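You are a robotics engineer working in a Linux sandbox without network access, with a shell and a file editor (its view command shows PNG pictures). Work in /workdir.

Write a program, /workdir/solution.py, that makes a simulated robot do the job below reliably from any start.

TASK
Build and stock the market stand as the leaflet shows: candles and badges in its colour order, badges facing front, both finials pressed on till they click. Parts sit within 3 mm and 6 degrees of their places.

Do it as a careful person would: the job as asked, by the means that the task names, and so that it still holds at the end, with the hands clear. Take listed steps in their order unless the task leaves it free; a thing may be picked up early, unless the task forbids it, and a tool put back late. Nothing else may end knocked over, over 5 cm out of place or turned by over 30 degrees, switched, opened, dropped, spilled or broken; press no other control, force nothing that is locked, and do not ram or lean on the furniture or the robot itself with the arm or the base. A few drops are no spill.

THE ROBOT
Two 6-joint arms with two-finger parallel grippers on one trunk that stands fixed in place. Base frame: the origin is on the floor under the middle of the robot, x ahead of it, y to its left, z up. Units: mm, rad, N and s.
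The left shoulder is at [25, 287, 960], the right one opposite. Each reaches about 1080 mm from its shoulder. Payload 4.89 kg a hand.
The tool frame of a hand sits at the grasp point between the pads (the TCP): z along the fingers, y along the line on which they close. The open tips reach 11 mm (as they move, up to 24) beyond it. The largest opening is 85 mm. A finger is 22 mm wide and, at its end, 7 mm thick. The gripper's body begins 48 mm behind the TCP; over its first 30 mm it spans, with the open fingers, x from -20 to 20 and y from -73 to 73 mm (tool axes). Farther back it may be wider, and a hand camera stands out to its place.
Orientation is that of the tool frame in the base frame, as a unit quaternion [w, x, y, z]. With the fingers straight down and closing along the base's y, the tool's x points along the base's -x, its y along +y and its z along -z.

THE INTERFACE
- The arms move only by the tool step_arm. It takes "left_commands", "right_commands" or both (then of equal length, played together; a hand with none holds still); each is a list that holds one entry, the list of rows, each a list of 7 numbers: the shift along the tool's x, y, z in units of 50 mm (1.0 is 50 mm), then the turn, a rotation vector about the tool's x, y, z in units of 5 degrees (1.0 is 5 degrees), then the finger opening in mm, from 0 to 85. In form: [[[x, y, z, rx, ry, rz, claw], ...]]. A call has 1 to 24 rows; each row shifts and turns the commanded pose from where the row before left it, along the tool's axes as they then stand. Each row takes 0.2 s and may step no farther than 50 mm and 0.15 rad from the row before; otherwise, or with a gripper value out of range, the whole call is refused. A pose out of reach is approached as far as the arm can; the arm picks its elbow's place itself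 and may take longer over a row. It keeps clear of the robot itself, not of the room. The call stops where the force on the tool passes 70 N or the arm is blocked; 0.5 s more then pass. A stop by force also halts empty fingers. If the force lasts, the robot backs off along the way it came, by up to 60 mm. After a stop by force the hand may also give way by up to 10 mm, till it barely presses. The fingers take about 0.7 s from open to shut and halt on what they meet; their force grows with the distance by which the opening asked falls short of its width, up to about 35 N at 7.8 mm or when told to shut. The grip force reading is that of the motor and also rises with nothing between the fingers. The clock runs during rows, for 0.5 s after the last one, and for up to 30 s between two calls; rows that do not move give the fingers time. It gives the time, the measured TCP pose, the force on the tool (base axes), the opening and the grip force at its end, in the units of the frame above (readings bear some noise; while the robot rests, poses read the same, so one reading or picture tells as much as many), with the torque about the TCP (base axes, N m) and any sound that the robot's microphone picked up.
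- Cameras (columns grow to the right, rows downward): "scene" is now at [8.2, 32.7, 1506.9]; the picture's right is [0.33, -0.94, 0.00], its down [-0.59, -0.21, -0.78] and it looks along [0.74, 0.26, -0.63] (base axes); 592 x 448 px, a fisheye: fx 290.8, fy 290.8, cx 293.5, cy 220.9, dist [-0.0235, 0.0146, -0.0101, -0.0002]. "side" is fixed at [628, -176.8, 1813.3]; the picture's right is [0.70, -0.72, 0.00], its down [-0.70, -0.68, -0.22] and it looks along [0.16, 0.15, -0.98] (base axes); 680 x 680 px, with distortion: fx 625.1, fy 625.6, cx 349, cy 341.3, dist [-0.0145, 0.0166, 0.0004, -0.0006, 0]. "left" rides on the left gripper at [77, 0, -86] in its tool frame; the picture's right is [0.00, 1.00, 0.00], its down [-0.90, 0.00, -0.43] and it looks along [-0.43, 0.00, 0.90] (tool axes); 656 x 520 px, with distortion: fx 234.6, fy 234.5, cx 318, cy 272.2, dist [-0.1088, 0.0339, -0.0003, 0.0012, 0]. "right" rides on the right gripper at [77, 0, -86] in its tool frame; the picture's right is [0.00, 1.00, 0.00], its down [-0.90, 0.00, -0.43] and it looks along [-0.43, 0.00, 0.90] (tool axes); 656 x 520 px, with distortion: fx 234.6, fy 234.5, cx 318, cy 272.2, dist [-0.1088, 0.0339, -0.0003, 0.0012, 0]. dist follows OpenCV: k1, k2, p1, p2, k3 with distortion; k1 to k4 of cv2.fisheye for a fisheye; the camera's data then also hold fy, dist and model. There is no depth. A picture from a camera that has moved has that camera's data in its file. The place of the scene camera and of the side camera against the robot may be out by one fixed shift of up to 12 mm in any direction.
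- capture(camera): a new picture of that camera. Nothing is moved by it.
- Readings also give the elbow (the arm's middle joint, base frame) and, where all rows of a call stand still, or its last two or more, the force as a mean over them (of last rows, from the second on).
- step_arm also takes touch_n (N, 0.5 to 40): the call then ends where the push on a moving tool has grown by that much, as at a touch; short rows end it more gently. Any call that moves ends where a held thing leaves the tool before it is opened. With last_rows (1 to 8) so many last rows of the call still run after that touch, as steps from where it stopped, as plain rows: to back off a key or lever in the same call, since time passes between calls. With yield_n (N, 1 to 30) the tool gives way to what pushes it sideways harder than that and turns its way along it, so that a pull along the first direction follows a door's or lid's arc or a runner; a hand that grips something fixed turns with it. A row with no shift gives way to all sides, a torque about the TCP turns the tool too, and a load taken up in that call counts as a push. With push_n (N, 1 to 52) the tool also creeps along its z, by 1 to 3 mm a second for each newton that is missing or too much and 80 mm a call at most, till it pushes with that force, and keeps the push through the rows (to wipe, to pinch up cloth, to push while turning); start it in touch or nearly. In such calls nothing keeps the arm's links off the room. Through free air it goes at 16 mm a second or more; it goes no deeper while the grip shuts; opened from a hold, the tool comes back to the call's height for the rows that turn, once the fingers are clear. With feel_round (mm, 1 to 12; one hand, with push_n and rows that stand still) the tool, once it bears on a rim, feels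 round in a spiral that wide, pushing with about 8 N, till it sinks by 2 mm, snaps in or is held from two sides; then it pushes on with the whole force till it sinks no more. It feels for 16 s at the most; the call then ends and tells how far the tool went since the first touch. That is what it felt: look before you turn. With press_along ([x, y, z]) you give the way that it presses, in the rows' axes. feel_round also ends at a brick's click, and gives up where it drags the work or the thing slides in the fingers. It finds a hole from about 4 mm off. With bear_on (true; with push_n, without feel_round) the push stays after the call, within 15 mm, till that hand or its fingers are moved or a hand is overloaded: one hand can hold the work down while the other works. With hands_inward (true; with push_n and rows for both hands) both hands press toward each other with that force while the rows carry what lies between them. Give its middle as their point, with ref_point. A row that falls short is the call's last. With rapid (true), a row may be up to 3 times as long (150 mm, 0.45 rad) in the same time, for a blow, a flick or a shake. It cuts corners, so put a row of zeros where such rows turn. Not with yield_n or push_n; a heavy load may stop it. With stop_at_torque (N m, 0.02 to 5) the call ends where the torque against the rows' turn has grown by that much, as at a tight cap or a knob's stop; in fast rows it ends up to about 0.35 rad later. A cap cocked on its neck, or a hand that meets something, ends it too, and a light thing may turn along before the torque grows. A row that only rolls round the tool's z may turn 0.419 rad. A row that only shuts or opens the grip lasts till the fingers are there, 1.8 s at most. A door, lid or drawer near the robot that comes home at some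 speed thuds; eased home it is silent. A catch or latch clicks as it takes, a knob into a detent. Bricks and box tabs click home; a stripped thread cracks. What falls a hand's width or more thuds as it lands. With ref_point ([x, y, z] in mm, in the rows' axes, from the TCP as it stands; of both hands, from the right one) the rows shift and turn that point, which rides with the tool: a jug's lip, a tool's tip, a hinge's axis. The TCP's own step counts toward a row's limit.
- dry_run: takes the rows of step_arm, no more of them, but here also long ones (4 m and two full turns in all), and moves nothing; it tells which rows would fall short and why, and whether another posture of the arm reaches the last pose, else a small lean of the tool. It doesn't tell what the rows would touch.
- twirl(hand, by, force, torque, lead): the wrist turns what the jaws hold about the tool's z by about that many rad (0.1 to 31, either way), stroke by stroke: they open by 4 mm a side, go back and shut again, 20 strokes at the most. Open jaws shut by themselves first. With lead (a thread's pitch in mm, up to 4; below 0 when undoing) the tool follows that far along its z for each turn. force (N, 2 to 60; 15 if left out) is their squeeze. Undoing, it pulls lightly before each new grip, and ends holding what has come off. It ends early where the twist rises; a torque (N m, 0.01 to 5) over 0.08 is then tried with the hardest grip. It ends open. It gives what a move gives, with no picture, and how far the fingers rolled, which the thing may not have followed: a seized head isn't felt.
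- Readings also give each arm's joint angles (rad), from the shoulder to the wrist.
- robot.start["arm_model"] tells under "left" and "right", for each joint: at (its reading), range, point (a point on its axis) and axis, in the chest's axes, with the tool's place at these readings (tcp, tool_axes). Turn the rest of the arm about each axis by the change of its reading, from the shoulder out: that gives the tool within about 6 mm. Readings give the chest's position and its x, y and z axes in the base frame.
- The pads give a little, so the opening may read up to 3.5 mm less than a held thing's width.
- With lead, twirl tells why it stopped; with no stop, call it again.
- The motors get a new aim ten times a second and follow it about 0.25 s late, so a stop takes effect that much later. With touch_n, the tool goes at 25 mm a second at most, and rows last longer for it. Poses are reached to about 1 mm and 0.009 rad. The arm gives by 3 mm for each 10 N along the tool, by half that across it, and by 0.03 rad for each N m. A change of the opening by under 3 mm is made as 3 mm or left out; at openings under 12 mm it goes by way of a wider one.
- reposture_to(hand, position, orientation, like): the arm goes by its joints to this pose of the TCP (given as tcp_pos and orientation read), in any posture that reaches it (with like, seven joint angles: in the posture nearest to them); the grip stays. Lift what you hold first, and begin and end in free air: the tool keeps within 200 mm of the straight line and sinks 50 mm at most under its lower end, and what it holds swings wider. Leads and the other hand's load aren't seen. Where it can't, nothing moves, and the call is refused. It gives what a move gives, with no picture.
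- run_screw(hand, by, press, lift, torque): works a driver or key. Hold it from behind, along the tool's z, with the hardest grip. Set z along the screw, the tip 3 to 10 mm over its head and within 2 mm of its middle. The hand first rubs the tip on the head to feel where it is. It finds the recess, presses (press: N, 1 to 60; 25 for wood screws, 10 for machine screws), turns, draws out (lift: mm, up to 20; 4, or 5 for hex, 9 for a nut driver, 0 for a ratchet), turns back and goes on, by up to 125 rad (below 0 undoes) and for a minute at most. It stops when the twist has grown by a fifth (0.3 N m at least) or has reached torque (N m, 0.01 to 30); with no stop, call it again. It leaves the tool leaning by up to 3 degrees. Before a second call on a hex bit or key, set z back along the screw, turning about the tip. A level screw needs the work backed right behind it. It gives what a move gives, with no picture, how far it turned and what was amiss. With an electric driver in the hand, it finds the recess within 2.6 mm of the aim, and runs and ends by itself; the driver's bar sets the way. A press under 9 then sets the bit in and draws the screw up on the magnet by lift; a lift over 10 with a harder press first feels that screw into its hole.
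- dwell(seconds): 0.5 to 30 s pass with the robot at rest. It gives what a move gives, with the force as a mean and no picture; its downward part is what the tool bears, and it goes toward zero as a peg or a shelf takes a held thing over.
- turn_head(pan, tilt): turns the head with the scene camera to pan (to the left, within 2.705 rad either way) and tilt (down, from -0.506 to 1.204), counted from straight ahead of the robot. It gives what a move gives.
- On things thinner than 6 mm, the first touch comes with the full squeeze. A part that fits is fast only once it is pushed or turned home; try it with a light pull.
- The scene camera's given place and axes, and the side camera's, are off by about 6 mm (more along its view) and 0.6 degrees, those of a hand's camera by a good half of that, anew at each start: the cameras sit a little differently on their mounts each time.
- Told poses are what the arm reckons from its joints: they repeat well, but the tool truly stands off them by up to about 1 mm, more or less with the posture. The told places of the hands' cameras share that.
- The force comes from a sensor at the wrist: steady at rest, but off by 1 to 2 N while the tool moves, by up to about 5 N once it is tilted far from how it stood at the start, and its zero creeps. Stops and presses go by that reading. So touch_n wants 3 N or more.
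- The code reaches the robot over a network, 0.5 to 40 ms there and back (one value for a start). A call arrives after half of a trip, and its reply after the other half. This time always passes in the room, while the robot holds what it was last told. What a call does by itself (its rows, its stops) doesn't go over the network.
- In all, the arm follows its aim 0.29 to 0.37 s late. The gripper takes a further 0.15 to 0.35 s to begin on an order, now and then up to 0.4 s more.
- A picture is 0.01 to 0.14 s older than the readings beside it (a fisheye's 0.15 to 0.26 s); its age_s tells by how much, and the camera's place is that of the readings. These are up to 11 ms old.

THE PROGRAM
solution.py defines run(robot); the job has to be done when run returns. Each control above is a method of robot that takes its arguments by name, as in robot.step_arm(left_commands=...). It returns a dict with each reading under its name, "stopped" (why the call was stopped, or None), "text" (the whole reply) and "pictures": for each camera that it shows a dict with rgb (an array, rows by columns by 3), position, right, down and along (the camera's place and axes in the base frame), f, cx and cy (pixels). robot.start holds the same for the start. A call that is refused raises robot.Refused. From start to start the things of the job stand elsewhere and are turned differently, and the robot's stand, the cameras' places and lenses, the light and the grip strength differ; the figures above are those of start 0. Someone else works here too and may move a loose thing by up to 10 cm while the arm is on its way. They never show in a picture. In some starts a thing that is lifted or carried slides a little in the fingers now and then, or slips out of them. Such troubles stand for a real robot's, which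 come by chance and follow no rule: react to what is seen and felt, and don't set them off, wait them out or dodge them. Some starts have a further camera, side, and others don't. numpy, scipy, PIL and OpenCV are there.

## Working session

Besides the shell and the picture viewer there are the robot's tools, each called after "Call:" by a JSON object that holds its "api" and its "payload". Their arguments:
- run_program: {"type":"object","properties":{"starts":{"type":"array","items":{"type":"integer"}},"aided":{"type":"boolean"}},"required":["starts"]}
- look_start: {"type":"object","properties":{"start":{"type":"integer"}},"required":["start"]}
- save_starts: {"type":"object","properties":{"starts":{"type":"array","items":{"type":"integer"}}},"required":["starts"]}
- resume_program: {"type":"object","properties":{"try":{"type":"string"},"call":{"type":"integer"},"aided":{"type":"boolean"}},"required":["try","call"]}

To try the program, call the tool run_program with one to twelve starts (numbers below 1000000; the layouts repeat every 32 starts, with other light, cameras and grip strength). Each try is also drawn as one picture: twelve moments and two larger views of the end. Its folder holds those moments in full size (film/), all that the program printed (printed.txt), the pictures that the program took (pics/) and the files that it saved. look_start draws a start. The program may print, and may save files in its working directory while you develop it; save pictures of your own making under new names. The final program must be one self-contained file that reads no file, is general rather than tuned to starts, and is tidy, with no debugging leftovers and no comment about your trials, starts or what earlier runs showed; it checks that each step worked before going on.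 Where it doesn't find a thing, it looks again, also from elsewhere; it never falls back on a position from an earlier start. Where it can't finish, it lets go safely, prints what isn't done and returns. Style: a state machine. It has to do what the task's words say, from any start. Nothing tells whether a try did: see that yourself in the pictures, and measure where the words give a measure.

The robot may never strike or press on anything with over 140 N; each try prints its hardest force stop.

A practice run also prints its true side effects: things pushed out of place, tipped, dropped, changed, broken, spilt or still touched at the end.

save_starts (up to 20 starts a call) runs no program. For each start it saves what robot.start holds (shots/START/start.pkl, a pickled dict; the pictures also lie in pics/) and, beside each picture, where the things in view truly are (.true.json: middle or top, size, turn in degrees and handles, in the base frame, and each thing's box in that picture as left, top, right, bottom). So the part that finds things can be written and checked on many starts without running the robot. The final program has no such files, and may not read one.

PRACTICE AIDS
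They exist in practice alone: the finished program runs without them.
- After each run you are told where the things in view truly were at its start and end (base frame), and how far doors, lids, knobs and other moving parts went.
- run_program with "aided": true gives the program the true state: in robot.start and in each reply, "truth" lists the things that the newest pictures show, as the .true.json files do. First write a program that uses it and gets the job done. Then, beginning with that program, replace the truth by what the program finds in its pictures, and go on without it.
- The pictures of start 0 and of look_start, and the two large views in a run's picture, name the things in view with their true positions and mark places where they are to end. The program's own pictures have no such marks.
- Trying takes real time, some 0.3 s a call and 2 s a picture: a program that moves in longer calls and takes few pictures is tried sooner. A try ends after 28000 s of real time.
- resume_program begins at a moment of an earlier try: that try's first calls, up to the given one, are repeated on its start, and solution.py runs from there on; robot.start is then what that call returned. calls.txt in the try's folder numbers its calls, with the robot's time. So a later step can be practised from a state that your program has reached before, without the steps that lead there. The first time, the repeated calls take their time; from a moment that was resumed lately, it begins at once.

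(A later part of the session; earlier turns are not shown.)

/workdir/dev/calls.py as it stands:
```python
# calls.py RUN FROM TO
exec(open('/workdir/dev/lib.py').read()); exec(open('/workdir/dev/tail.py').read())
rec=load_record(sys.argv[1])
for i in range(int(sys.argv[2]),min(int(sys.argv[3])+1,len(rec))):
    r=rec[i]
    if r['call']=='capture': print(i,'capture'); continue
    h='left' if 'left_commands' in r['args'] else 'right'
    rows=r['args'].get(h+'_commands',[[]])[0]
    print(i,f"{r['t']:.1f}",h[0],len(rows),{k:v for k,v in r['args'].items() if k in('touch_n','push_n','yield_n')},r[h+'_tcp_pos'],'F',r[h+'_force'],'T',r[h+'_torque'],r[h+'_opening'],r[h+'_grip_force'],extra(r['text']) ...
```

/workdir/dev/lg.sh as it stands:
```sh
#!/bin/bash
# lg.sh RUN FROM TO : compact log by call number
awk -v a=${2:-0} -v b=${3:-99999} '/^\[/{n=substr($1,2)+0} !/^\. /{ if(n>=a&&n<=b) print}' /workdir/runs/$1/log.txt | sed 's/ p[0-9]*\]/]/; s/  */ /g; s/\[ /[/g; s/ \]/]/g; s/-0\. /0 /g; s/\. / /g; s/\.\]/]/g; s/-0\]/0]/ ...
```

Call:
{"api": "run_program", "payload": {"starts": [100,101,102,103,104,105,106,107,108,109,110,111]}}

```text
start 100: the program ran to its end; ended at 618 s after 472 calls; force stops 0; side effects: none; picture: runs/010_start100/film.png
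truly, at the start (base frame, mm): stall stand base middle [810.0, -5.0, 750.0], turned 22.0 degrees; stepped side middle [941.0, -346.0, 794.0], turned -89.0 degrees; stepped side middle [942.0, -401.0, 794.0], turned -89.0 degrees; badge shelf middle [903.0, 295.0, 762.0], turned 4.0 degrees; candle shelf middle [846.0, 379.0, 762.0], turned 1.0 degrees; badge card middle [748.0, -284.0, 772.0], turned -89.0 degrees; badge card middle [749.0, -400.0, 772.0], turned -89.0 degrees; badge card middle [747.0, -226.0, 772.0], turned -89.0 degrees; badge card middle [748.0, -342.0, 772.0], turned -89.0 degrees; stall candle middle [816.0, -341.0, 786.0], turned -89.0 degrees; stall candle middle [815.0, -225.0, 786.0], turned -89.0 degrees; stall candle middle [817.0, -399.0, 786.0], turned -89.0 degrees; stall candle middle [815.0, -283.0, 786.0], turned -89.0 degrees; sign post middle [985.0, -220.0, 809.0], turned -89.0 degrees; sign post middle [985.0, -280.0, 809.0], turned -89.0 degrees; stall sign middle [735.0, 213.0, 772.0], turned -7.0 degrees
truly, at the end (base frame, mm): stall stand base middle [790.0, 2.0, 750.0], turned -42.0 degrees; stepped side middle [698.0, 86.0, 798.0], turned -42.0 degrees; stepped side middle [885.0, -80.0, 798.0], turned -42.0 degrees; badge shelf middle [811.0, 25.0, 838.0], turned -42.0 degrees; candle shelf middle [771.0, -20.0, 802.0], turned -42.0 degrees; badge card middle [759.0, 67.0, 863.0], turned -42.0 degrees; badge card middle [792.0, 37.0, 863.0], turned -42.0 degrees; badge card middle [772.0, -40.0, 811.0], turned -46.0 degrees; badge card middle [748.0, -342.0, 772.0], turned -89.0 degrees; stall candle middle [816.0, -341.0, 786.0], turned -89.0 degrees; stall candle middle [814.0, -225.0, 786.0], turned -89.0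 degrees; stall candle middle [816.0, -399.0, 786.0], turned -89.0 degrees; stall candle middle [815.0, -283.0, 786.0], turned -89.0 degrees; sign post middle [984.0, -220.0, 809.0], turned -89.0 degrees; sign post middle [985.0, -280.0, 809.0], turned -89.0 degrees; stall sign middle [735.0, 213.0, 772.0], turned -7.0 degrees
The leaflet shows the badges blue, orange, purple, green and the candles yellow, purple, green, red.
purple badge: the part does not go in
purple badge: the part does not go in
purple badge: the part does not go in
purple badge: the part did not stay in its seat
{'calls': 472, 't': 617.8, 'pics': 87} 1254 32

start 101: the program ran to its end; ended at 205 s after 135 calls; force stops 0; side effects: none; picture: runs/010_start101/film.png
truly, at the start (base frame, mm): stall stand base middle [799.0, -79.0, 750.0], turned -159.0 degrees; stepped side middle [900.0, -403.0, 794.0], turned -94.0 degrees; stepped side middle [897.0, -458.0, 794.0], turned -94.0 degrees; badge shelf middle [805.0, 231.0, 762.0], turned -1.0 degrees; candle shelf middle [806.0, 321.0, 762.0], turned -1.0 degrees; badge card middle [712.0, -326.0, 772.0], turned -94.0 degrees; badge card middle [704.0, -442.0, 772.0], turned -94.0 degrees; badge card middle [716.0, -268.0, 772.0], turned -94.0 degrees; badge card middle [708.0, -384.0, 772.0], turned -94.0 degrees; stall candle middle [776.0, -389.0, 786.0], turned -94.0 degrees; stall candle middle [783.0, -273.0, 786.0], turned -94.0 degrees; stall candle middle [772.0, -447.0, 786.0], turned -94.0 degrees; stall candle middle [780.0, -331.0, 786.0], turned -94.0 degrees; sign post middle [953.0, -281.0, 809.0], turned -94.0 degrees; sign post middle [949.0, -341.0, 809.0], turned -94.0 degrees; stall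 sign middle [804.0, 156.0, 774.0], turned -1.0 degrees
truly, at the end (base frame, mm): stall stand base middle [748.0, -62.0, 750.0], turned -103.0 degrees; stepped side middle [776.0, 59.0, 798.0], turned -103.0 degrees; stepped side middle [721.0, -185.0, 798.0], turned -103.0 degrees; badge shelf middle [805.0, 231.0, 762.0], turned -1.0 degrees; candle shelf middle [806.0, 319.0, 762.0], turned -1.0 degrees; badge card middle [712.0, -327.0, 772.0], turned -94.0 degrees; badge card middle [704.0, -443.0, 772.0], turned -94.0 degrees; badge card middle [716.0, -269.0, 772.0], turned -94.0 degrees; badge card middle [708.0, -385.0, 772.0], turned -94.0 degrees; stall candle middle [776.0, -389.0, 786.0], turned -94.0 degrees; stall candle middle [783.0, -274.0, 786.0], turned -94.0 degrees; stall candle middle [772.0, -447.0, 786.0], turned -94.0 degrees; stall candle middle [780.0, -332.0, 786.0], turned -94.0 degrees; sign post middle [953.0, -282.0, 809.0], turned -94.0 degrees; sign post middle [949.0, -342.0, 809.0], turned -94.0 degrees; stall sign middle [804.0, 156.0, 774.0], turned -1.0 degrees
The leaflet shows the badges blue, orange, purple, green and the candles yellow, purple, green, red.
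pink candle shelf: the part does not come free
{'calls': 135, 't': 205.0, 'pics': 34} 363 16

start 102: the program ran to its end; ended at 226 s after 163 calls; force stops 1, the hardest at 70 N; side effects: none; picture: runs/010_start102/film.png
truly, at the start (base frame, mm): stall stand base middle [827.0, 195.0, 750.0], turned 0.0 degrees; stepped side middle [950.0, -190.0, 794.0], turned -90.0 degrees; stepped side middle [950.0, -245.0, 794.0], turned -90.0 degrees; badge shelf middle [855.0, 423.0, 762.0], turned 6.0 degrees; candle shelf middle [845.0, 513.0, 762.0], turned 6.0 degrees; badge card middle [757.0, -126.0, 772.0], turned -90.0 degrees; badge card middle [757.0, -242.0, 772.0], turned -90.0 degrees; badge card middle [757.0, -68.0, 772.0], turned -90.0 degrees; badge card middle [757.0, -184.0, 772.0], turned -90.0 degrees; stall candle middle [825.0, -184.0, 786.0], turned -90.0 degrees; stall candle middle [825.0, -68.0, 786.0], turned -90.0 degrees; stall candle middle [825.0, -242.0, 786.0], turned -90.0 degrees; stall candle middle [825.0, -126.0, 786.0], turned -90.0 degrees; sign post middle [995.0, -65.0, 809.0], turned -90.0 degrees; sign post middle [995.0, -125.0, 809.0], turned -90.0 degrees; stall sign middle [838.0, 345.0, 774.0], turned 175.0 degrees
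truly, at the end (base frame, mm): stall stand base middle [741.0, 154.0, 750.0], turned -69.0 degrees; stepped side middle [787.0, 38.0, 798.0], turned -69.0 degrees; stepped side middle [696.0, 271.0, 798.0], turned -69.0 degrees; badge shelf middle [855.0, 423.0, 762.0], turned 6.0 degrees; candle shelf middle [845.0, 513.0, 762.0], turned 6.0 degrees; badge card middle [757.0, -126.0, 772.0], turned -90.0 degrees; badge card middle [757.0, -242.0, 772.0], turned -90.0 degrees; badge card middle [757.0, -68.0, 772.0], turned -90.0 degrees; badge card middle [757.0, -184.0, 772.0], turned -90.0 degrees; stall candle middle [825.0, -184.0, 786.0], turned -90.0 degrees; stall candle middle [825.0, -68.0, 786.0], turned -90.0 degrees; stall candle middle [825.0, -242.0, 786.0], turned -90.0 degrees; stall candle middle [825.0, -126.0, 786.0], turned -90.0 degrees; sign post middle [995.0, -65.0, 809.0], turned -90.0 degrees; sign post middle [995.0, -125.0, 809.0], turned -90.0 degrees; stall sign middle [839.0, 345.0, 774.0], turned 175.0 degrees
The leaflet shows the badges blue, orange, purple, green and the candles yellow, purple, green, red.
pink candle shelf: the part does not come free
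{'calls': 163, 't': 226.0, 'pics': 40} 408 17

start 103: the program ran to its end; ended at 564 s after 423 calls; force stops 0; side effects: none; picture: runs/010_start103/film.png
truly, at the start (base frame, mm): stall stand base middle [760.0, -9.0, 750.0], turned 19.0 degrees; stepped side middle [890.0, -345.0, 794.0], turned -88.0 degrees; stepped side middle [891.0, -400.0, 794.0], turned -88.0 degrees; badge shelf middle [795.0, 288.0, 762.0], turned -6.0 degrees; candle shelf middle [804.0, 378.0, 762.0], turned -6.0 degrees; badge card middle [695.0, -286.0, 772.0], turned -88.0 degrees; badge card middle [699.0, -402.0, 772.0], turned -88.0 degrees; badge card middle [694.0, -228.0, 772.0], turned -88.0 degrees; badge card middle [697.0, -344.0, 772.0], turned -88.0 degrees; stall candle middle [765.0, -342.0, 786.0], turned -88.0 degrees; stall candle middle [762.0, -226.0, 786.0], turned -88.0 degrees; stall candle middle [766.0, -400.0, 786.0], turned -88.0 degrees; stall candle middle [763.0, -284.0, 786.0], turned -88.0 degrees; sign post middle [931.0, -219.0, 809.0], turned -88.0 degrees; sign post middle [933.0, -279.0, 809.0], turned -88.0 degrees; stall sign middle [788.0, 214.0, 774.0], turned -6.0 degrees
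truly, at the end (base frame, mm): stall stand base middle [760.0, -20.0, 750.0], turned 5.0 degrees; stepped side middle [636.0, -31.0, 798.0], turned 5.0 degrees; stepped side middle [885.0, -8.0, 798.0], turned 5.0 degrees; badge shelf middle [758.0, 11.0, 838.0], turned 5.0 degrees; candle shelf middle [763.0, -49.0, 802.0], turned 5.0 degrees; badge card middle [692.0, 1.0, 863.0], turned 5.0 degrees; badge card middle [735.0, 5.0, 863.0], turned 5.0 degrees; badge card middle [779.0, 9.0, 863.0], turned 5.0 degrees; badge card middle [824.0, 14.0, 863.0], turned 5.0 degrees; stall candle middle [691.0, -161.0, 759.0], turned 15.0 degrees; stall candle middle [761.0, -226.0, 786.0], turned -89.0 degrees; stall candle middle [765.0, -400.0, 786.0], turned -89.0 degrees; stall candle middle [762.0, -284.0, 786.0], turned -89.0 degrees; sign post middle [931.0, -219.0, 809.0], turned -89.0 degrees; sign post middle [932.0, -279.0, 809.0], turned -89.0 degrees; stall sign middle [788.0, 214.0, 774.0], turned -6.0 degrees
The leaflet shows the badges blue, orange, purple, green and the candles yellow, purple, green, red.
yellow candle: the part is not in its seat
yellow candle: the part is not in its seat
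yellow candle: the part did not stay in its seat
{'calls': 423, 't': 564.0, 'pics': 90} 1044 40

start 104: the program ran to its end; ended at 84 s after 57 calls; force stops 0; side effects: none; picture: runs/010_start104/film.png
truly, at the start (base frame, mm): stall stand base middle [857.0, -39.0, 750.0], turned -167.0 degrees; stepped side middle [950.0, -340.0, 794.0], turned -90.0 degrees; stepped side middle [950.0, -395.0, 794.0], turned -90.0 degrees; badge shelf middle [828.0, 251.0, 762.0], turned -13.0 degrees; candle shelf middle [848.0, 339.0, 762.0], turned -13.0 degrees; badge card middle [757.0, -276.0, 772.0], turned -90.0 degrees; badge card middle [757.0, -392.0, 772.0], turned -90.0 degrees; badge card middle [757.0, -218.0, 772.0], turned -90.0 degrees; badge card middle [757.0, -334.0, 772.0], turned -90.0 degrees; stall candle middle [825.0, -334.0, 786.0], turned -90.0 degrees; stall candle middle [825.0, -218.0, 786.0], turned -90.0 degrees; stall candle middle [825.0, -392.0, 786.0], turned -90.0 degrees; stall candle middle [825.0, -276.0, 786.0], turned -90.0 degrees; sign post middle [995.0, -215.0, 809.0], turned -90.0 degrees; sign post middle [995.0, -275.0, 809.0], turned -90.0 degrees; stall sign middle [812.0, 178.0, 774.0], turned -13.0 degrees
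truly, at the end (base frame, mm): stall stand base middle [797.0, -23.0, 750.0], turned -177.0 degrees; stepped side middle [950.0, -340.0, 794.0], turned -90.0 degrees; stepped side middle [950.0, -395.0, 794.0], turned -90.0 degrees; badge shelf middle [828.0, 251.0, 762.0], turned -13.0 degrees; candle shelf middle [848.0, 339.0, 762.0], turned -13.0 degrees; badge card middle [757.0, -276.0, 772.0], turned -90.0 degrees; badge card middle [757.0, -392.0, 772.0], turned -90.0 degrees; badge card middle [757.0, -218.0, 772.0], turned -90.0 degrees; badge card middle [757.0, -334.0, 772.0], turned -90.0 degrees; stall candle middle [825.0, -334.0, 786.0], turned -90.0 degrees; stall candle middle [825.0, -218.0, 786.0], turned -90.0 degrees; stall candle middle [825.0, -392.0, 786.0], turned -90.0 degrees; stall candle middle [825.0, -276.0, 786.0], turned -90.0 degrees; sign post middle [995.0, -215.0, 809.0], turned -90.0 degrees; sign post middle [995.0, -275.0, 809.0], turned -90.0 degrees; stall sign middle [812.0, 178.0, 774.0], turned -13.0 degrees
The leaflet shows the badges blue, orange, purple, green and the candles yellow, purple, green, red.
brown side: no grip reaches both the part and its place
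Traceback (most recent call last):
  File "solution.py", line 1802, in run
    try: Job(r).run()
         ~~~~~~~~~~^^
  File "solution.py", line 1289, in run
    state = state()
  File "solution.py", line 1722, in search
    part = self.plan.part
           ^^^^^^^^^^^^^^
AttributeError: 'NoneType' object has no attribute 'part'

{'calls': 57, 't': 84.4, 'pics': 17} 141 12

start 105: the program ran to its end; ended at 2062 s after 1670 calls; force stops 0; side effects: stall candle red is still touched; picture: runs/010_start105/film.png
truly, at the start (base frame, mm): stall stand base middle [722.0, 107.0, 750.0], turned 170.0 degrees; stepped side middle [889.0, -303.0, 794.0], turned -93.0 degrees; stepped side middle [887.0, -358.0, 794.0], turned -93.0 degrees; badge shelf middle [800.0, 340.0, 762.0], turned 0.0 degrees; candle shelf middle [800.0, 430.0, 762.0], turned 0.0 degrees; badge card middle [700.0, -229.0, 772.0], turned -93.0 degrees; badge card middle [694.0, -345.0, 772.0], turned -93.0 degrees; badge card middle [703.0, -171.0, 772.0], turned -93.0 degrees; badge card middle [697.0, -287.0, 772.0], turned -93.0 degrees; stall candle middle [765.0, -291.0, 786.0], turned -93.0 degrees; stall candle middle [771.0, -175.0, 786.0], turned -93.0 degrees; stall candle middle [762.0, -349.0, 786.0], turned -93.0 degrees; stall candle middle [768.0, -233.0, 786.0], turned -93.0 degrees; sign post middle [941.0, -181.0, 809.0], turned -93.0 degrees; sign post middle [938.0, -241.0, 809.0], turned -93.0 degrees; stall sign middle [793.0, 274.0, 774.0], turned -6.0 degrees
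truly, at the end (base frame, mm): stall stand base middle [733.0, 47.0, 750.0], turned -79.0 degrees; stepped side middle [710.0, 170.0, 798.0], turned -79.0 degrees; stepped side middle [758.0, -75.0, 798.0], turned -79.0 degrees; badge shelf middle [763.0, 53.0, 838.0], turned -79.0 degrees; candle shelf middle [704.0, 41.0, 802.0], turned -79.0 degrees; badge card middle [746.0, 117.0, 863.0], turned -79.0 degrees; badge card middle [755.0, 74.0, 863.0], turned -79.0 degrees; badge card middle [763.0, 31.0, 863.0], turned -79.0 degrees; badge card middle [772.0, -13.0, 863.0], turned -79.0 degrees; stall candle middle [689.0, 121.0, 802.0], turned -64.0 degrees; stall candle middle [699.0, 68.0, 802.0], turned -78.0 degrees; stall candle middle [709.0, 15.0, 802.0], turned -71.0 degrees; stall candle middle [717.0, -38.0, 850.0], turned -77.0 degrees; sign post middle [941.0, -181.0, 809.0], turned -93.0 degrees; sign post middle [938.0, -241.0, 809.0], turned -94.0 degrees; stall sign middle [793.0, 274.0, 774.0], turned -6.0 degrees
The leaflet shows the badges blue, orange, purple, green and the candles yellow, purple, green, red.
brown side: the part is not in its seat
pink candle shelf: the part does not go in
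pink candle shelf: the part does not go in
pink candle shelf: the part does not go in
pink candle shelf: the part does not go in
teal badge shelf: the part does not go in
teal badge shelf: the part does not go in
teal badge shelf: the base is not to be seen
yellow candle: the part is not in its seat
yellow candle: the part is not in its seat
yellow candle: the part does not go in
yellow candle: the part is not in its seat
yellow candle: the part is not in its seat
purple candle: the part is not in its seat
purple candle: the part is not in its seat
purple candle: the part does not go in
purple candle: the part is not in its seat
purple candle: the part does not go in
purple candle: the part does not go in
purple candle: the part is not in its seat
green candle: the part is not in its seat
red candle: the part is not in its seat
red candle: the part is not in its seat
red candle: the part does not go in
red candle: the part does not go in
red candle: the part does not go in
red candle: the part does not go in
red candle: the part does not go in
red candle: the part does not go in
red candle: the part does not go in
Not done: red candle, amber post, amber post, cream sign, red finial, red finial
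{'calls': 1670, 't': 2062.1, 'pics': 269} 5123 123

start 106: the program ran to its end; ended at 196 s after 132 calls; force stops 0; side effects: none; picture: runs/010_start106/film.png
truly, at the start (base frame, mm): stall stand base middle [787.0, 27.0, 750.0], turned 29.0 degrees; stepped side middle [900.0, -290.0, 794.0], turned -90.0 degrees; stepped side middle [900.0, -345.0, 794.0], turned -90.0 degrees; badge shelf middle [799.0, 328.0, 762.0], turned 1.0 degrees; candle shelf middle [843.0, 408.0, 762.0], turned 177.0 degrees; badge card middle [707.0, -226.0, 772.0], turned -90.0 degrees; badge card middle [707.0, -342.0, 772.0], turned -90.0 degrees; badge card middle [707.0, -168.0, 772.0], turned -90.0 degrees; badge card middle [707.0, -284.0, 772.0], turned -90.0 degrees; stall candle middle [775.0, -284.0, 786.0], turned -90.0 degrees; stall candle middle [775.0, -168.0, 786.0], turned -90.0 degrees; stall candle middle [775.0, -342.0, 786.0], turned -90.0 degrees; stall candle middle [775.0, -226.0, 786.0], turned -90.0 degrees; sign post middle [945.0, -165.0, 809.0], turned -90.0 degrees; sign post middle [945.0, -225.0, 809.0], turned -90.0 degrees; stall sign middle [801.0, 253.0, 774.0], turned 1.0 degrees
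truly, at the end (base frame, mm): stall stand base middle [748.0, -22.0, 750.0], turned 3.0 degrees; stepped side middle [623.0, -28.0, 798.0], turned 3.0 degrees; stepped side middle [873.0, -14.0, 798.0], turned 3.0 degrees; badge shelf middle [799.0, 328.0, 762.0], turned 1.0 degrees; candle shelf middle [843.0, 408.0, 762.0], turned 177.0 degrees; badge card middle [707.0, -226.0, 772.0], turned -90.0 degrees; badge card middle [707.0, -342.0, 772.0], turned -90.0 degrees; badge card middle [707.0, -168.0, 772.0], turned -90.0 degrees; badge card middle [707.0, -284.0, 772.0], turned -90.0 degrees; stall candle middle [775.0, -284.0, 786.0], turned -90.0 degrees; stall candle middle [775.0, -168.0, 786.0], turned -90.0 degrees; stall candle middle [775.0, -342.0, 786.0], turned -90.0 degrees; stall candle middle [775.0, -226.0, 786.0], turned -90.0 degrees; sign post middle [945.0, -165.0, 809.0], turned -90.0 degrees; sign post middle [945.0, -225.0, 809.0], turned -90.0 degrees; stall sign middle [801.0, 253.0, 774.0], turned 1.0 degrees
The leaflet shows the badges blue, orange, purple, green and the candles yellow, purple, green, red.
pink candle shelf: the part does not come free
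{'calls': 132, 't': 196.0, 'pics': 34} 363 16

start 107: the program ran to its end; ended at 1532 s after 1176 calls; force stops 0; side effects: none; picture: runs/010_start107/film.png
truly, at the start (base frame, mm): stall stand base middle [815.0, 48.0, 750.0], turned -73.0 degrees; stepped side middle [900.0, -290.0, 794.0], turned -90.0 degrees; stepped side middle [900.0, -345.0, 794.0], turned -90.0 degrees; badge shelf middle [829.0, 325.0, 762.0], turned 180.0 degrees; candle shelf middle [800.0, 430.0, 762.0], turned 0.0 degrees; badge card middle [707.0, -226.0, 772.0], turned -90.0 degrees; badge card middle [707.0, -342.0, 772.0], turned -90.0 degrees; badge card middle [707.0, -168.0, 772.0], turned -90.0 degrees; badge card middle [707.0, -284.0, 772.0], turned -90.0 degrees; stall candle middle [775.0, -284.0, 786.0], turned -90.0 degrees; stall candle middle [775.0, -168.0, 786.0], turned -90.0 degrees; stall candle middle [775.0, -342.0, 786.0], turned -90.0 degrees; stall candle middle [775.0, -226.0, 786.0], turned -90.0 degrees; sign post middle [945.0, -165.0, 809.0], turned -90.0 degrees; sign post middle [945.0, -225.0, 809.0], turned -90.0 degrees; stall sign middle [800.0, 265.0, 774.0], turned 0.0 degrees
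truly, at the end (base frame, mm): stall stand base middle [767.0, 54.0, 750.0], turned -73.0 degrees; stepped side middle [730.0, 173.0, 798.0], turned -73.0 degrees; stepped side middle [805.0, -65.0, 798.0], turned -73.0 degrees; badge shelf middle [796.0, 62.0, 838.0], turned 107.0 degrees; candle shelf middle [739.0, 44.0, 802.0], turned -73.0 degrees; badge card middle [773.0, 124.0, 863.0], turned -73.0 degrees; badge card middle [786.0, 82.0, 863.0], turned -73.0 degrees; badge card middle [799.0, 40.0, 863.0], turned -73.0 degrees; badge card middle [813.0, -2.0, 863.0], turned -73.0 degrees; stall candle middle [715.0, 121.0, 802.0], turned -51.0 degrees; stall candle middle [731.0, 69.0, 802.0], turned -58.0 degrees; stall candle middle [746.0, 18.0, 802.0], turned -77.0 degrees; stall candle middle [762.0, -33.0, 802.0], turned -65.0 degrees; sign post middle [826.0, -33.0, 896.0], turned -28.0 degrees; sign post middle [767.0, 158.0, 896.0], turned -41.0 degrees; stall sign middle [797.0, 62.0, 932.0], turned -73.0 degrees
The leaflet shows the badges blue, orange, purple, green and the candles yellow, purple, green, red.
yellow candle: the part is not in its seat
green candle: the part does not go in
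green candle: the part does not go in
green candle: the part does not go in
green candle: the part does not go in
green candle: the part does not go in
green candle: the part does not go in
green candle: the part does not go in
green candle: the part does not go in
red candle: the part is not in its seat
red candle: the part is not in its seat
red candle: the part is not in its seat
red candle: the part is not in its seat
red finial: the finial is not where it was
{'calls': 1176, 't': 1532.4, 'pics': 210} 3397 97

start 108: the program ran to its end; ended at 1062 s after 858 calls; force stops 0; side effects: stall candle purple is still touched; picture: runs/010_start108/film.png
truly, at the start (base frame, mm): stall stand base middle [771.0, 106.0, 750.0], turned -121.0 degrees; stepped side middle [900.0, -240.0, 794.0], turned -90.0 degrees; stepped side middle [900.0, -295.0, 794.0], turned -90.0 degrees; badge shelf middle [800.0, 390.0, 762.0], turned 0.0 degrees; candle shelf middle [800.0, 480.0, 762.0], turned 0.0 degrees; badge card middle [707.0, -176.0, 772.0], turned -90.0 degrees; badge card middle [707.0, -292.0, 772.0], turned -90.0 degrees; badge card middle [707.0, -118.0, 772.0], turned -90.0 degrees; badge card middle [707.0, -234.0, 772.0], turned -90.0 degrees; stall candle middle [775.0, -234.0, 786.0], turned -90.0 degrees; stall candle middle [775.0, -118.0, 786.0], turned -90.0 degrees; stall candle middle [775.0, -292.0, 786.0], turned -90.0 degrees; stall candle middle [775.0, -176.0, 786.0], turned -90.0 degrees; sign post middle [945.0, -115.0, 809.0], turned -90.0 degrees; sign post middle [945.0, -175.0, 809.0], turned -90.0 degrees; stall sign middle [693.0, 316.0, 773.0], turned 7.0 degrees
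truly, at the end (base frame, mm): stall stand base middle [674.0, 99.0, 750.0], turned -90.0 degrees; stepped side middle [674.0, -26.0, 798.0], turned -90.0 degrees; stepped side middle [675.0, 224.0, 798.0], turned -90.0 degrees; badge shelf middle [705.0, 98.0, 838.0], turned -90.0 degrees; candle shelf middle [645.0, 99.0, 802.0], turned -90.0 degrees; badge card middle [701.0, 165.0, 863.0], turned -90.0 degrees; badge card middle [701.0, 120.0, 863.0], turned -90.0 degrees; badge card middle [701.0, 76.0, 863.0], turned -90.0 degrees; badge card middle [701.0, 32.0, 863.0], turned -90.0 degrees; stall candle middle [646.0, 179.0, 802.0], turned -75.0 degrees; stall candle middle [644.0, 127.0, 849.0], turned -89.0 degrees; stall candle middle [775.0, -292.0, 786.0], turned -90.0 degrees; stall candle middle [775.0, -176.0, 786.0], turned -90.0 degrees; sign post middle [945.0, -116.0, 809.0], turned -90.0 degrees; sign post middle [945.0, -176.0, 809.0], turned -90.0 degrees; stall sign middle [693.0, 316.0, 773.0], turned 7.0 degrees
The leaflet shows the badges blue, orange, purple, green and the candles yellow, purple, green, red.
purple candle: the part does not go in
purple candle: the part does not go in
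purple candle: the part does not go in
purple candle: the part does not go in
purple candle: the part does not go in
purple candle: the part does not go in
purple candle: the part does not go in
purple candle: the part does not go in
purple candle: the part does not go in
Not done: purple candle, green candle, red candle, amber post, amber post, cream sign, red finial, red finial
{'calls': 858, 't': 1061.9, 'pics': 139} 2337 53

start 109: the program ran to its end; ended at 208 s after 148 calls; force stops 0; side effects: none; picture: runs/010_start109/film.png
truly, at the start (base frame, mm): stall stand base middle [791.0, 1.0, 750.0], turned -135.0 degrees; stepped side middle [900.0, -340.0, 794.0], turned -90.0 degrees; stepped side middle [900.0, -395.0, 794.0], turned -90.0 degrees; badge shelf middle [800.0, 290.0, 762.0], turned 0.0 degrees; candle shelf middle [800.0, 380.0, 762.0], turned 0.0 degrees; badge card middle [707.0, -276.0, 772.0], turned -90.0 degrees; badge card middle [707.0, -392.0, 772.0], turned -90.0 degrees; badge card middle [707.0, -218.0, 772.0], turned -90.0 degrees; badge card middle [707.0, -334.0, 772.0], turned -90.0 degrees; stall candle middle [775.0, -334.0, 786.0], turned -90.0 degrees; stall candle middle [775.0, -218.0, 786.0], turned -90.0 degrees; stall candle middle [775.0, -392.0, 786.0], turned -90.0 degrees; stall candle middle [775.0, -276.0, 786.0], turned -90.0 degrees; sign post middle [945.0, -215.0, 809.0], turned -90.0 degrees; sign post middle [945.0, -275.0, 809.0], turned -90.0 degrees; stall sign middle [800.0, 215.0, 774.0], turned 0.0 degrees
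truly, at the end (base frame, mm): stall stand base middle [702.0, -6.0, 750.0], turned -95.0 degrees; stepped side middle [713.0, 118.0, 798.0], turned -95.0 degrees; stepped side middle [692.0, -131.0, 798.0], turned -95.0 degrees; badge shelf middle [800.0, 290.0, 762.0], turned 0.0 degrees; candle shelf middle [800.0, 381.0, 762.0], turned 0.0 degrees; badge card middle [707.0, -276.0, 772.0], turned -90.0 degrees; badge card middle [707.0, -392.0, 772.0], turned -90.0 degrees; badge card middle [707.0, -218.0, 772.0], turned -90.0 degrees; badge card middle [707.0, -334.0, 772.0], turned -90.0 degrees; stall candle middle [775.0, -334.0, 786.0], turned -90.0 degrees; stall candle middle [775.0, -218.0, 786.0], turned -90.0 degrees; stall candle middle [775.0, -392.0, 786.0], turned -90.0 degrees; stall candle middle [775.0, -276.0, 786.0], turned -90.0 degrees; sign post middle [945.0, -215.0, 809.0], turned -90.0 degrees; sign post middle [945.0, -275.0, 809.0], turned -90.0 degrees; stall sign middle [800.0, 215.0, 774.0], turned 0.0 degrees
The leaflet shows the badges blue, orange, purple, green and the candles yellow, purple, green, red.
pink candle shelf: the part does not come free
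{'calls': 148, 't': 207.6, 'pics': 37} 365 17

start 110: the program ran to its end; ended at 877 s after 691 calls; force stops 0; side effects: stall candle purple is still touched; picture: runs/010_start110/film.png
truly, at the start (base frame, mm): stall stand base middle [860.0, 88.0, 750.0], turned 7.0 degrees; stepped side middle [983.0, -295.0, 794.0], turned -90.0 degrees; stepped side middle [982.0, -350.0, 794.0], turned -90.0 degrees; badge shelf middle [889.0, 309.0, 762.0], turned -7.0 degrees; candle shelf middle [901.0, 399.0, 762.0], turned -7.0 degrees; badge card middle [790.0, -229.0, 772.0], turned -90.0 degrees; badge card middle [789.0, -345.0, 772.0], turned -90.0 degrees; badge card middle [791.0, -171.0, 772.0], turned -90.0 degrees; badge card middle [790.0, -287.0, 772.0], turned -90.0 degrees; stall candle middle [858.0, -288.0, 786.0], turned -90.0 degrees; stall candle middle [859.0, -172.0, 786.0], turned -90.0 degrees; stall candle middle [857.0, -346.0, 786.0], turned -90.0 degrees; stall candle middle [858.0, -230.0, 786.0], turned -90.0 degrees; sign post middle [1029.0, -170.0, 809.0], turned -90.0 degrees; sign post middle [1028.0, -230.0, 809.0], turned -90.0 degrees; stall sign middle [836.0, 238.0, 771.0], turned 179.0 degrees
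truly, at the end (base frame, mm): stall stand base middle [790.0, 29.0, 750.0], turned -95.0 degrees; stepped side middle [800.0, 154.0, 798.0], turned -94.0 degrees; stepped side middle [781.0, -95.0, 798.0], turned -94.0 degrees; badge shelf middle [821.0, 27.0, 838.0], turned -95.0 degrees; candle shelf middle [760.0, 31.0, 802.0], turned -94.0 degrees; badge card middle [822.0, 93.0, 863.0], turned -95.0 degrees; badge card middle [819.0, 49.0, 863.0], turned -95.0 degrees; badge card middle [815.0, 6.0, 863.0], turned -95.0 degrees; badge card middle [816.0, -39.0, 863.0], turned -95.0 degrees; stall candle middle [767.0, 113.0, 802.0], turned -61.0 degrees; stall candle middle [762.0, 57.0, 849.0], turned -65.0 degrees; stall candle middle [856.0, -345.0, 786.0], turned -91.0 degrees; stall candle middle [858.0, -230.0, 786.0], turned -91.0 degrees; sign post middle [1028.0, -170.0, 809.0], turned -91.0 degrees; sign post middle [1028.0, -230.0, 809.0], turned -91.0 degrees; stall sign middle [837.0, 239.0, 771.0], turned 178.0 degrees
The leaflet shows the badges blue, orange, purple, green and the candles yellow, purple, green, red.
yellow candle: the part is not in its seat
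yellow candle: the part is not in its seat
purple candle: the part is not in its seat
purple candle: the part is not in its seat
purple candle: the part is not in its seat
purple candle: the part is not in its seat
purple candle: the part does not go in
purple candle: the part does not go in
purple candle: the part does not go in
purple candle: the part does not go in
purple candle: the part does not go in
Not done: purple candle, green candle, red candle, amber post, amber post, cream sign, red finial, red finial
{'calls': 691, 't': 876.5, 'pics': 129} 1837 52

start 111: the program ran to its end; ended at 211 s after 143 calls; force stops 0; side effects: none; picture: runs/010_start111/film.png
truly, at the start (base frame, mm): stall stand base middle [856.0, 25.0, 750.0], turned 174.0 degrees; stepped side middle [950.0, -290.0, 794.0], turned -90.0 degrees; stepped side middle [950.0, -345.0, 794.0], turned -90.0 degrees; badge shelf middle [946.0, 308.0, 762.0], turned -6.0 degrees; candle shelf middle [864.0, 421.0, 762.0], turned -9.0 degrees; badge card middle [757.0, -226.0, 772.0], turned -90.0 degrees; badge card middle [757.0, -342.0, 772.0], turned -90.0 degrees; badge card middle [757.0, -168.0, 772.0], turned -90.0 degrees; badge card middle [757.0, -284.0, 772.0], turned -90.0 degrees; stall candle middle [825.0, -284.0, 786.0], turned -90.0 degrees; stall candle middle [825.0, -168.0, 786.0], turned -90.0 degrees; stall candle middle [825.0, -342.0, 786.0], turned -90.0 degrees; stall candle middle [825.0, -226.0, 786.0], turned -90.0 degrees; sign post middle [995.0, -165.0, 809.0], turned -90.0 degrees; sign post middle [995.0, -225.0, 809.0], turned -90.0 degrees; stall sign middle [828.0, 229.0, 768.0], turned -17.0 degrees
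truly, at the end (base frame, mm): stall stand base middle [751.0, 38.0, 750.0], turned -104.0 degrees; stepped side middle [781.0, 159.0, 798.0], turned -104.0 degrees; stepped side middle [723.0, -84.0, 805.0], turned -104.0 degrees; badge shelf middle [946.0, 308.0, 762.0], turned -6.0 degrees; candle shelf middle [864.0, 421.0, 762.0], turned -9.0 degrees; badge card middle [757.0, -227.0, 772.0], turned -90.0 degrees; badge card middle [758.0, -343.0, 772.0], turned -90.0 degrees; badge card middle [757.0, -169.0, 772.0], turned -90.0 degrees; badge card middle [757.0, -285.0, 772.0], turned -90.0 degrees; stall candle middle [825.0, -285.0, 786.0], turned -90.0 degrees; stall candle middle [825.0, -169.0, 786.0], turned -90.0 degrees; stall candle middle [825.0, -343.0, 786.0], turned -90.0 degrees; stall candle middle [825.0, -227.0, 786.0], turned -90.0 degrees; sign post middle [995.0, -166.0, 809.0], turned -90.0 degrees; sign post middle [995.0, -226.0, 809.0], turned -90.0 degrees; stall sign middle [828.0, 229.0, 768.0], turned -17.0 degrees
The leaflet shows the badges blue, orange, purple, green and the candles yellow, purple, green, red.
brown side: the part is not in its seat
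pink candle shelf: the part does not come free
{'calls': 143, 't': 210.6, 'pics': 36} 400 19
```

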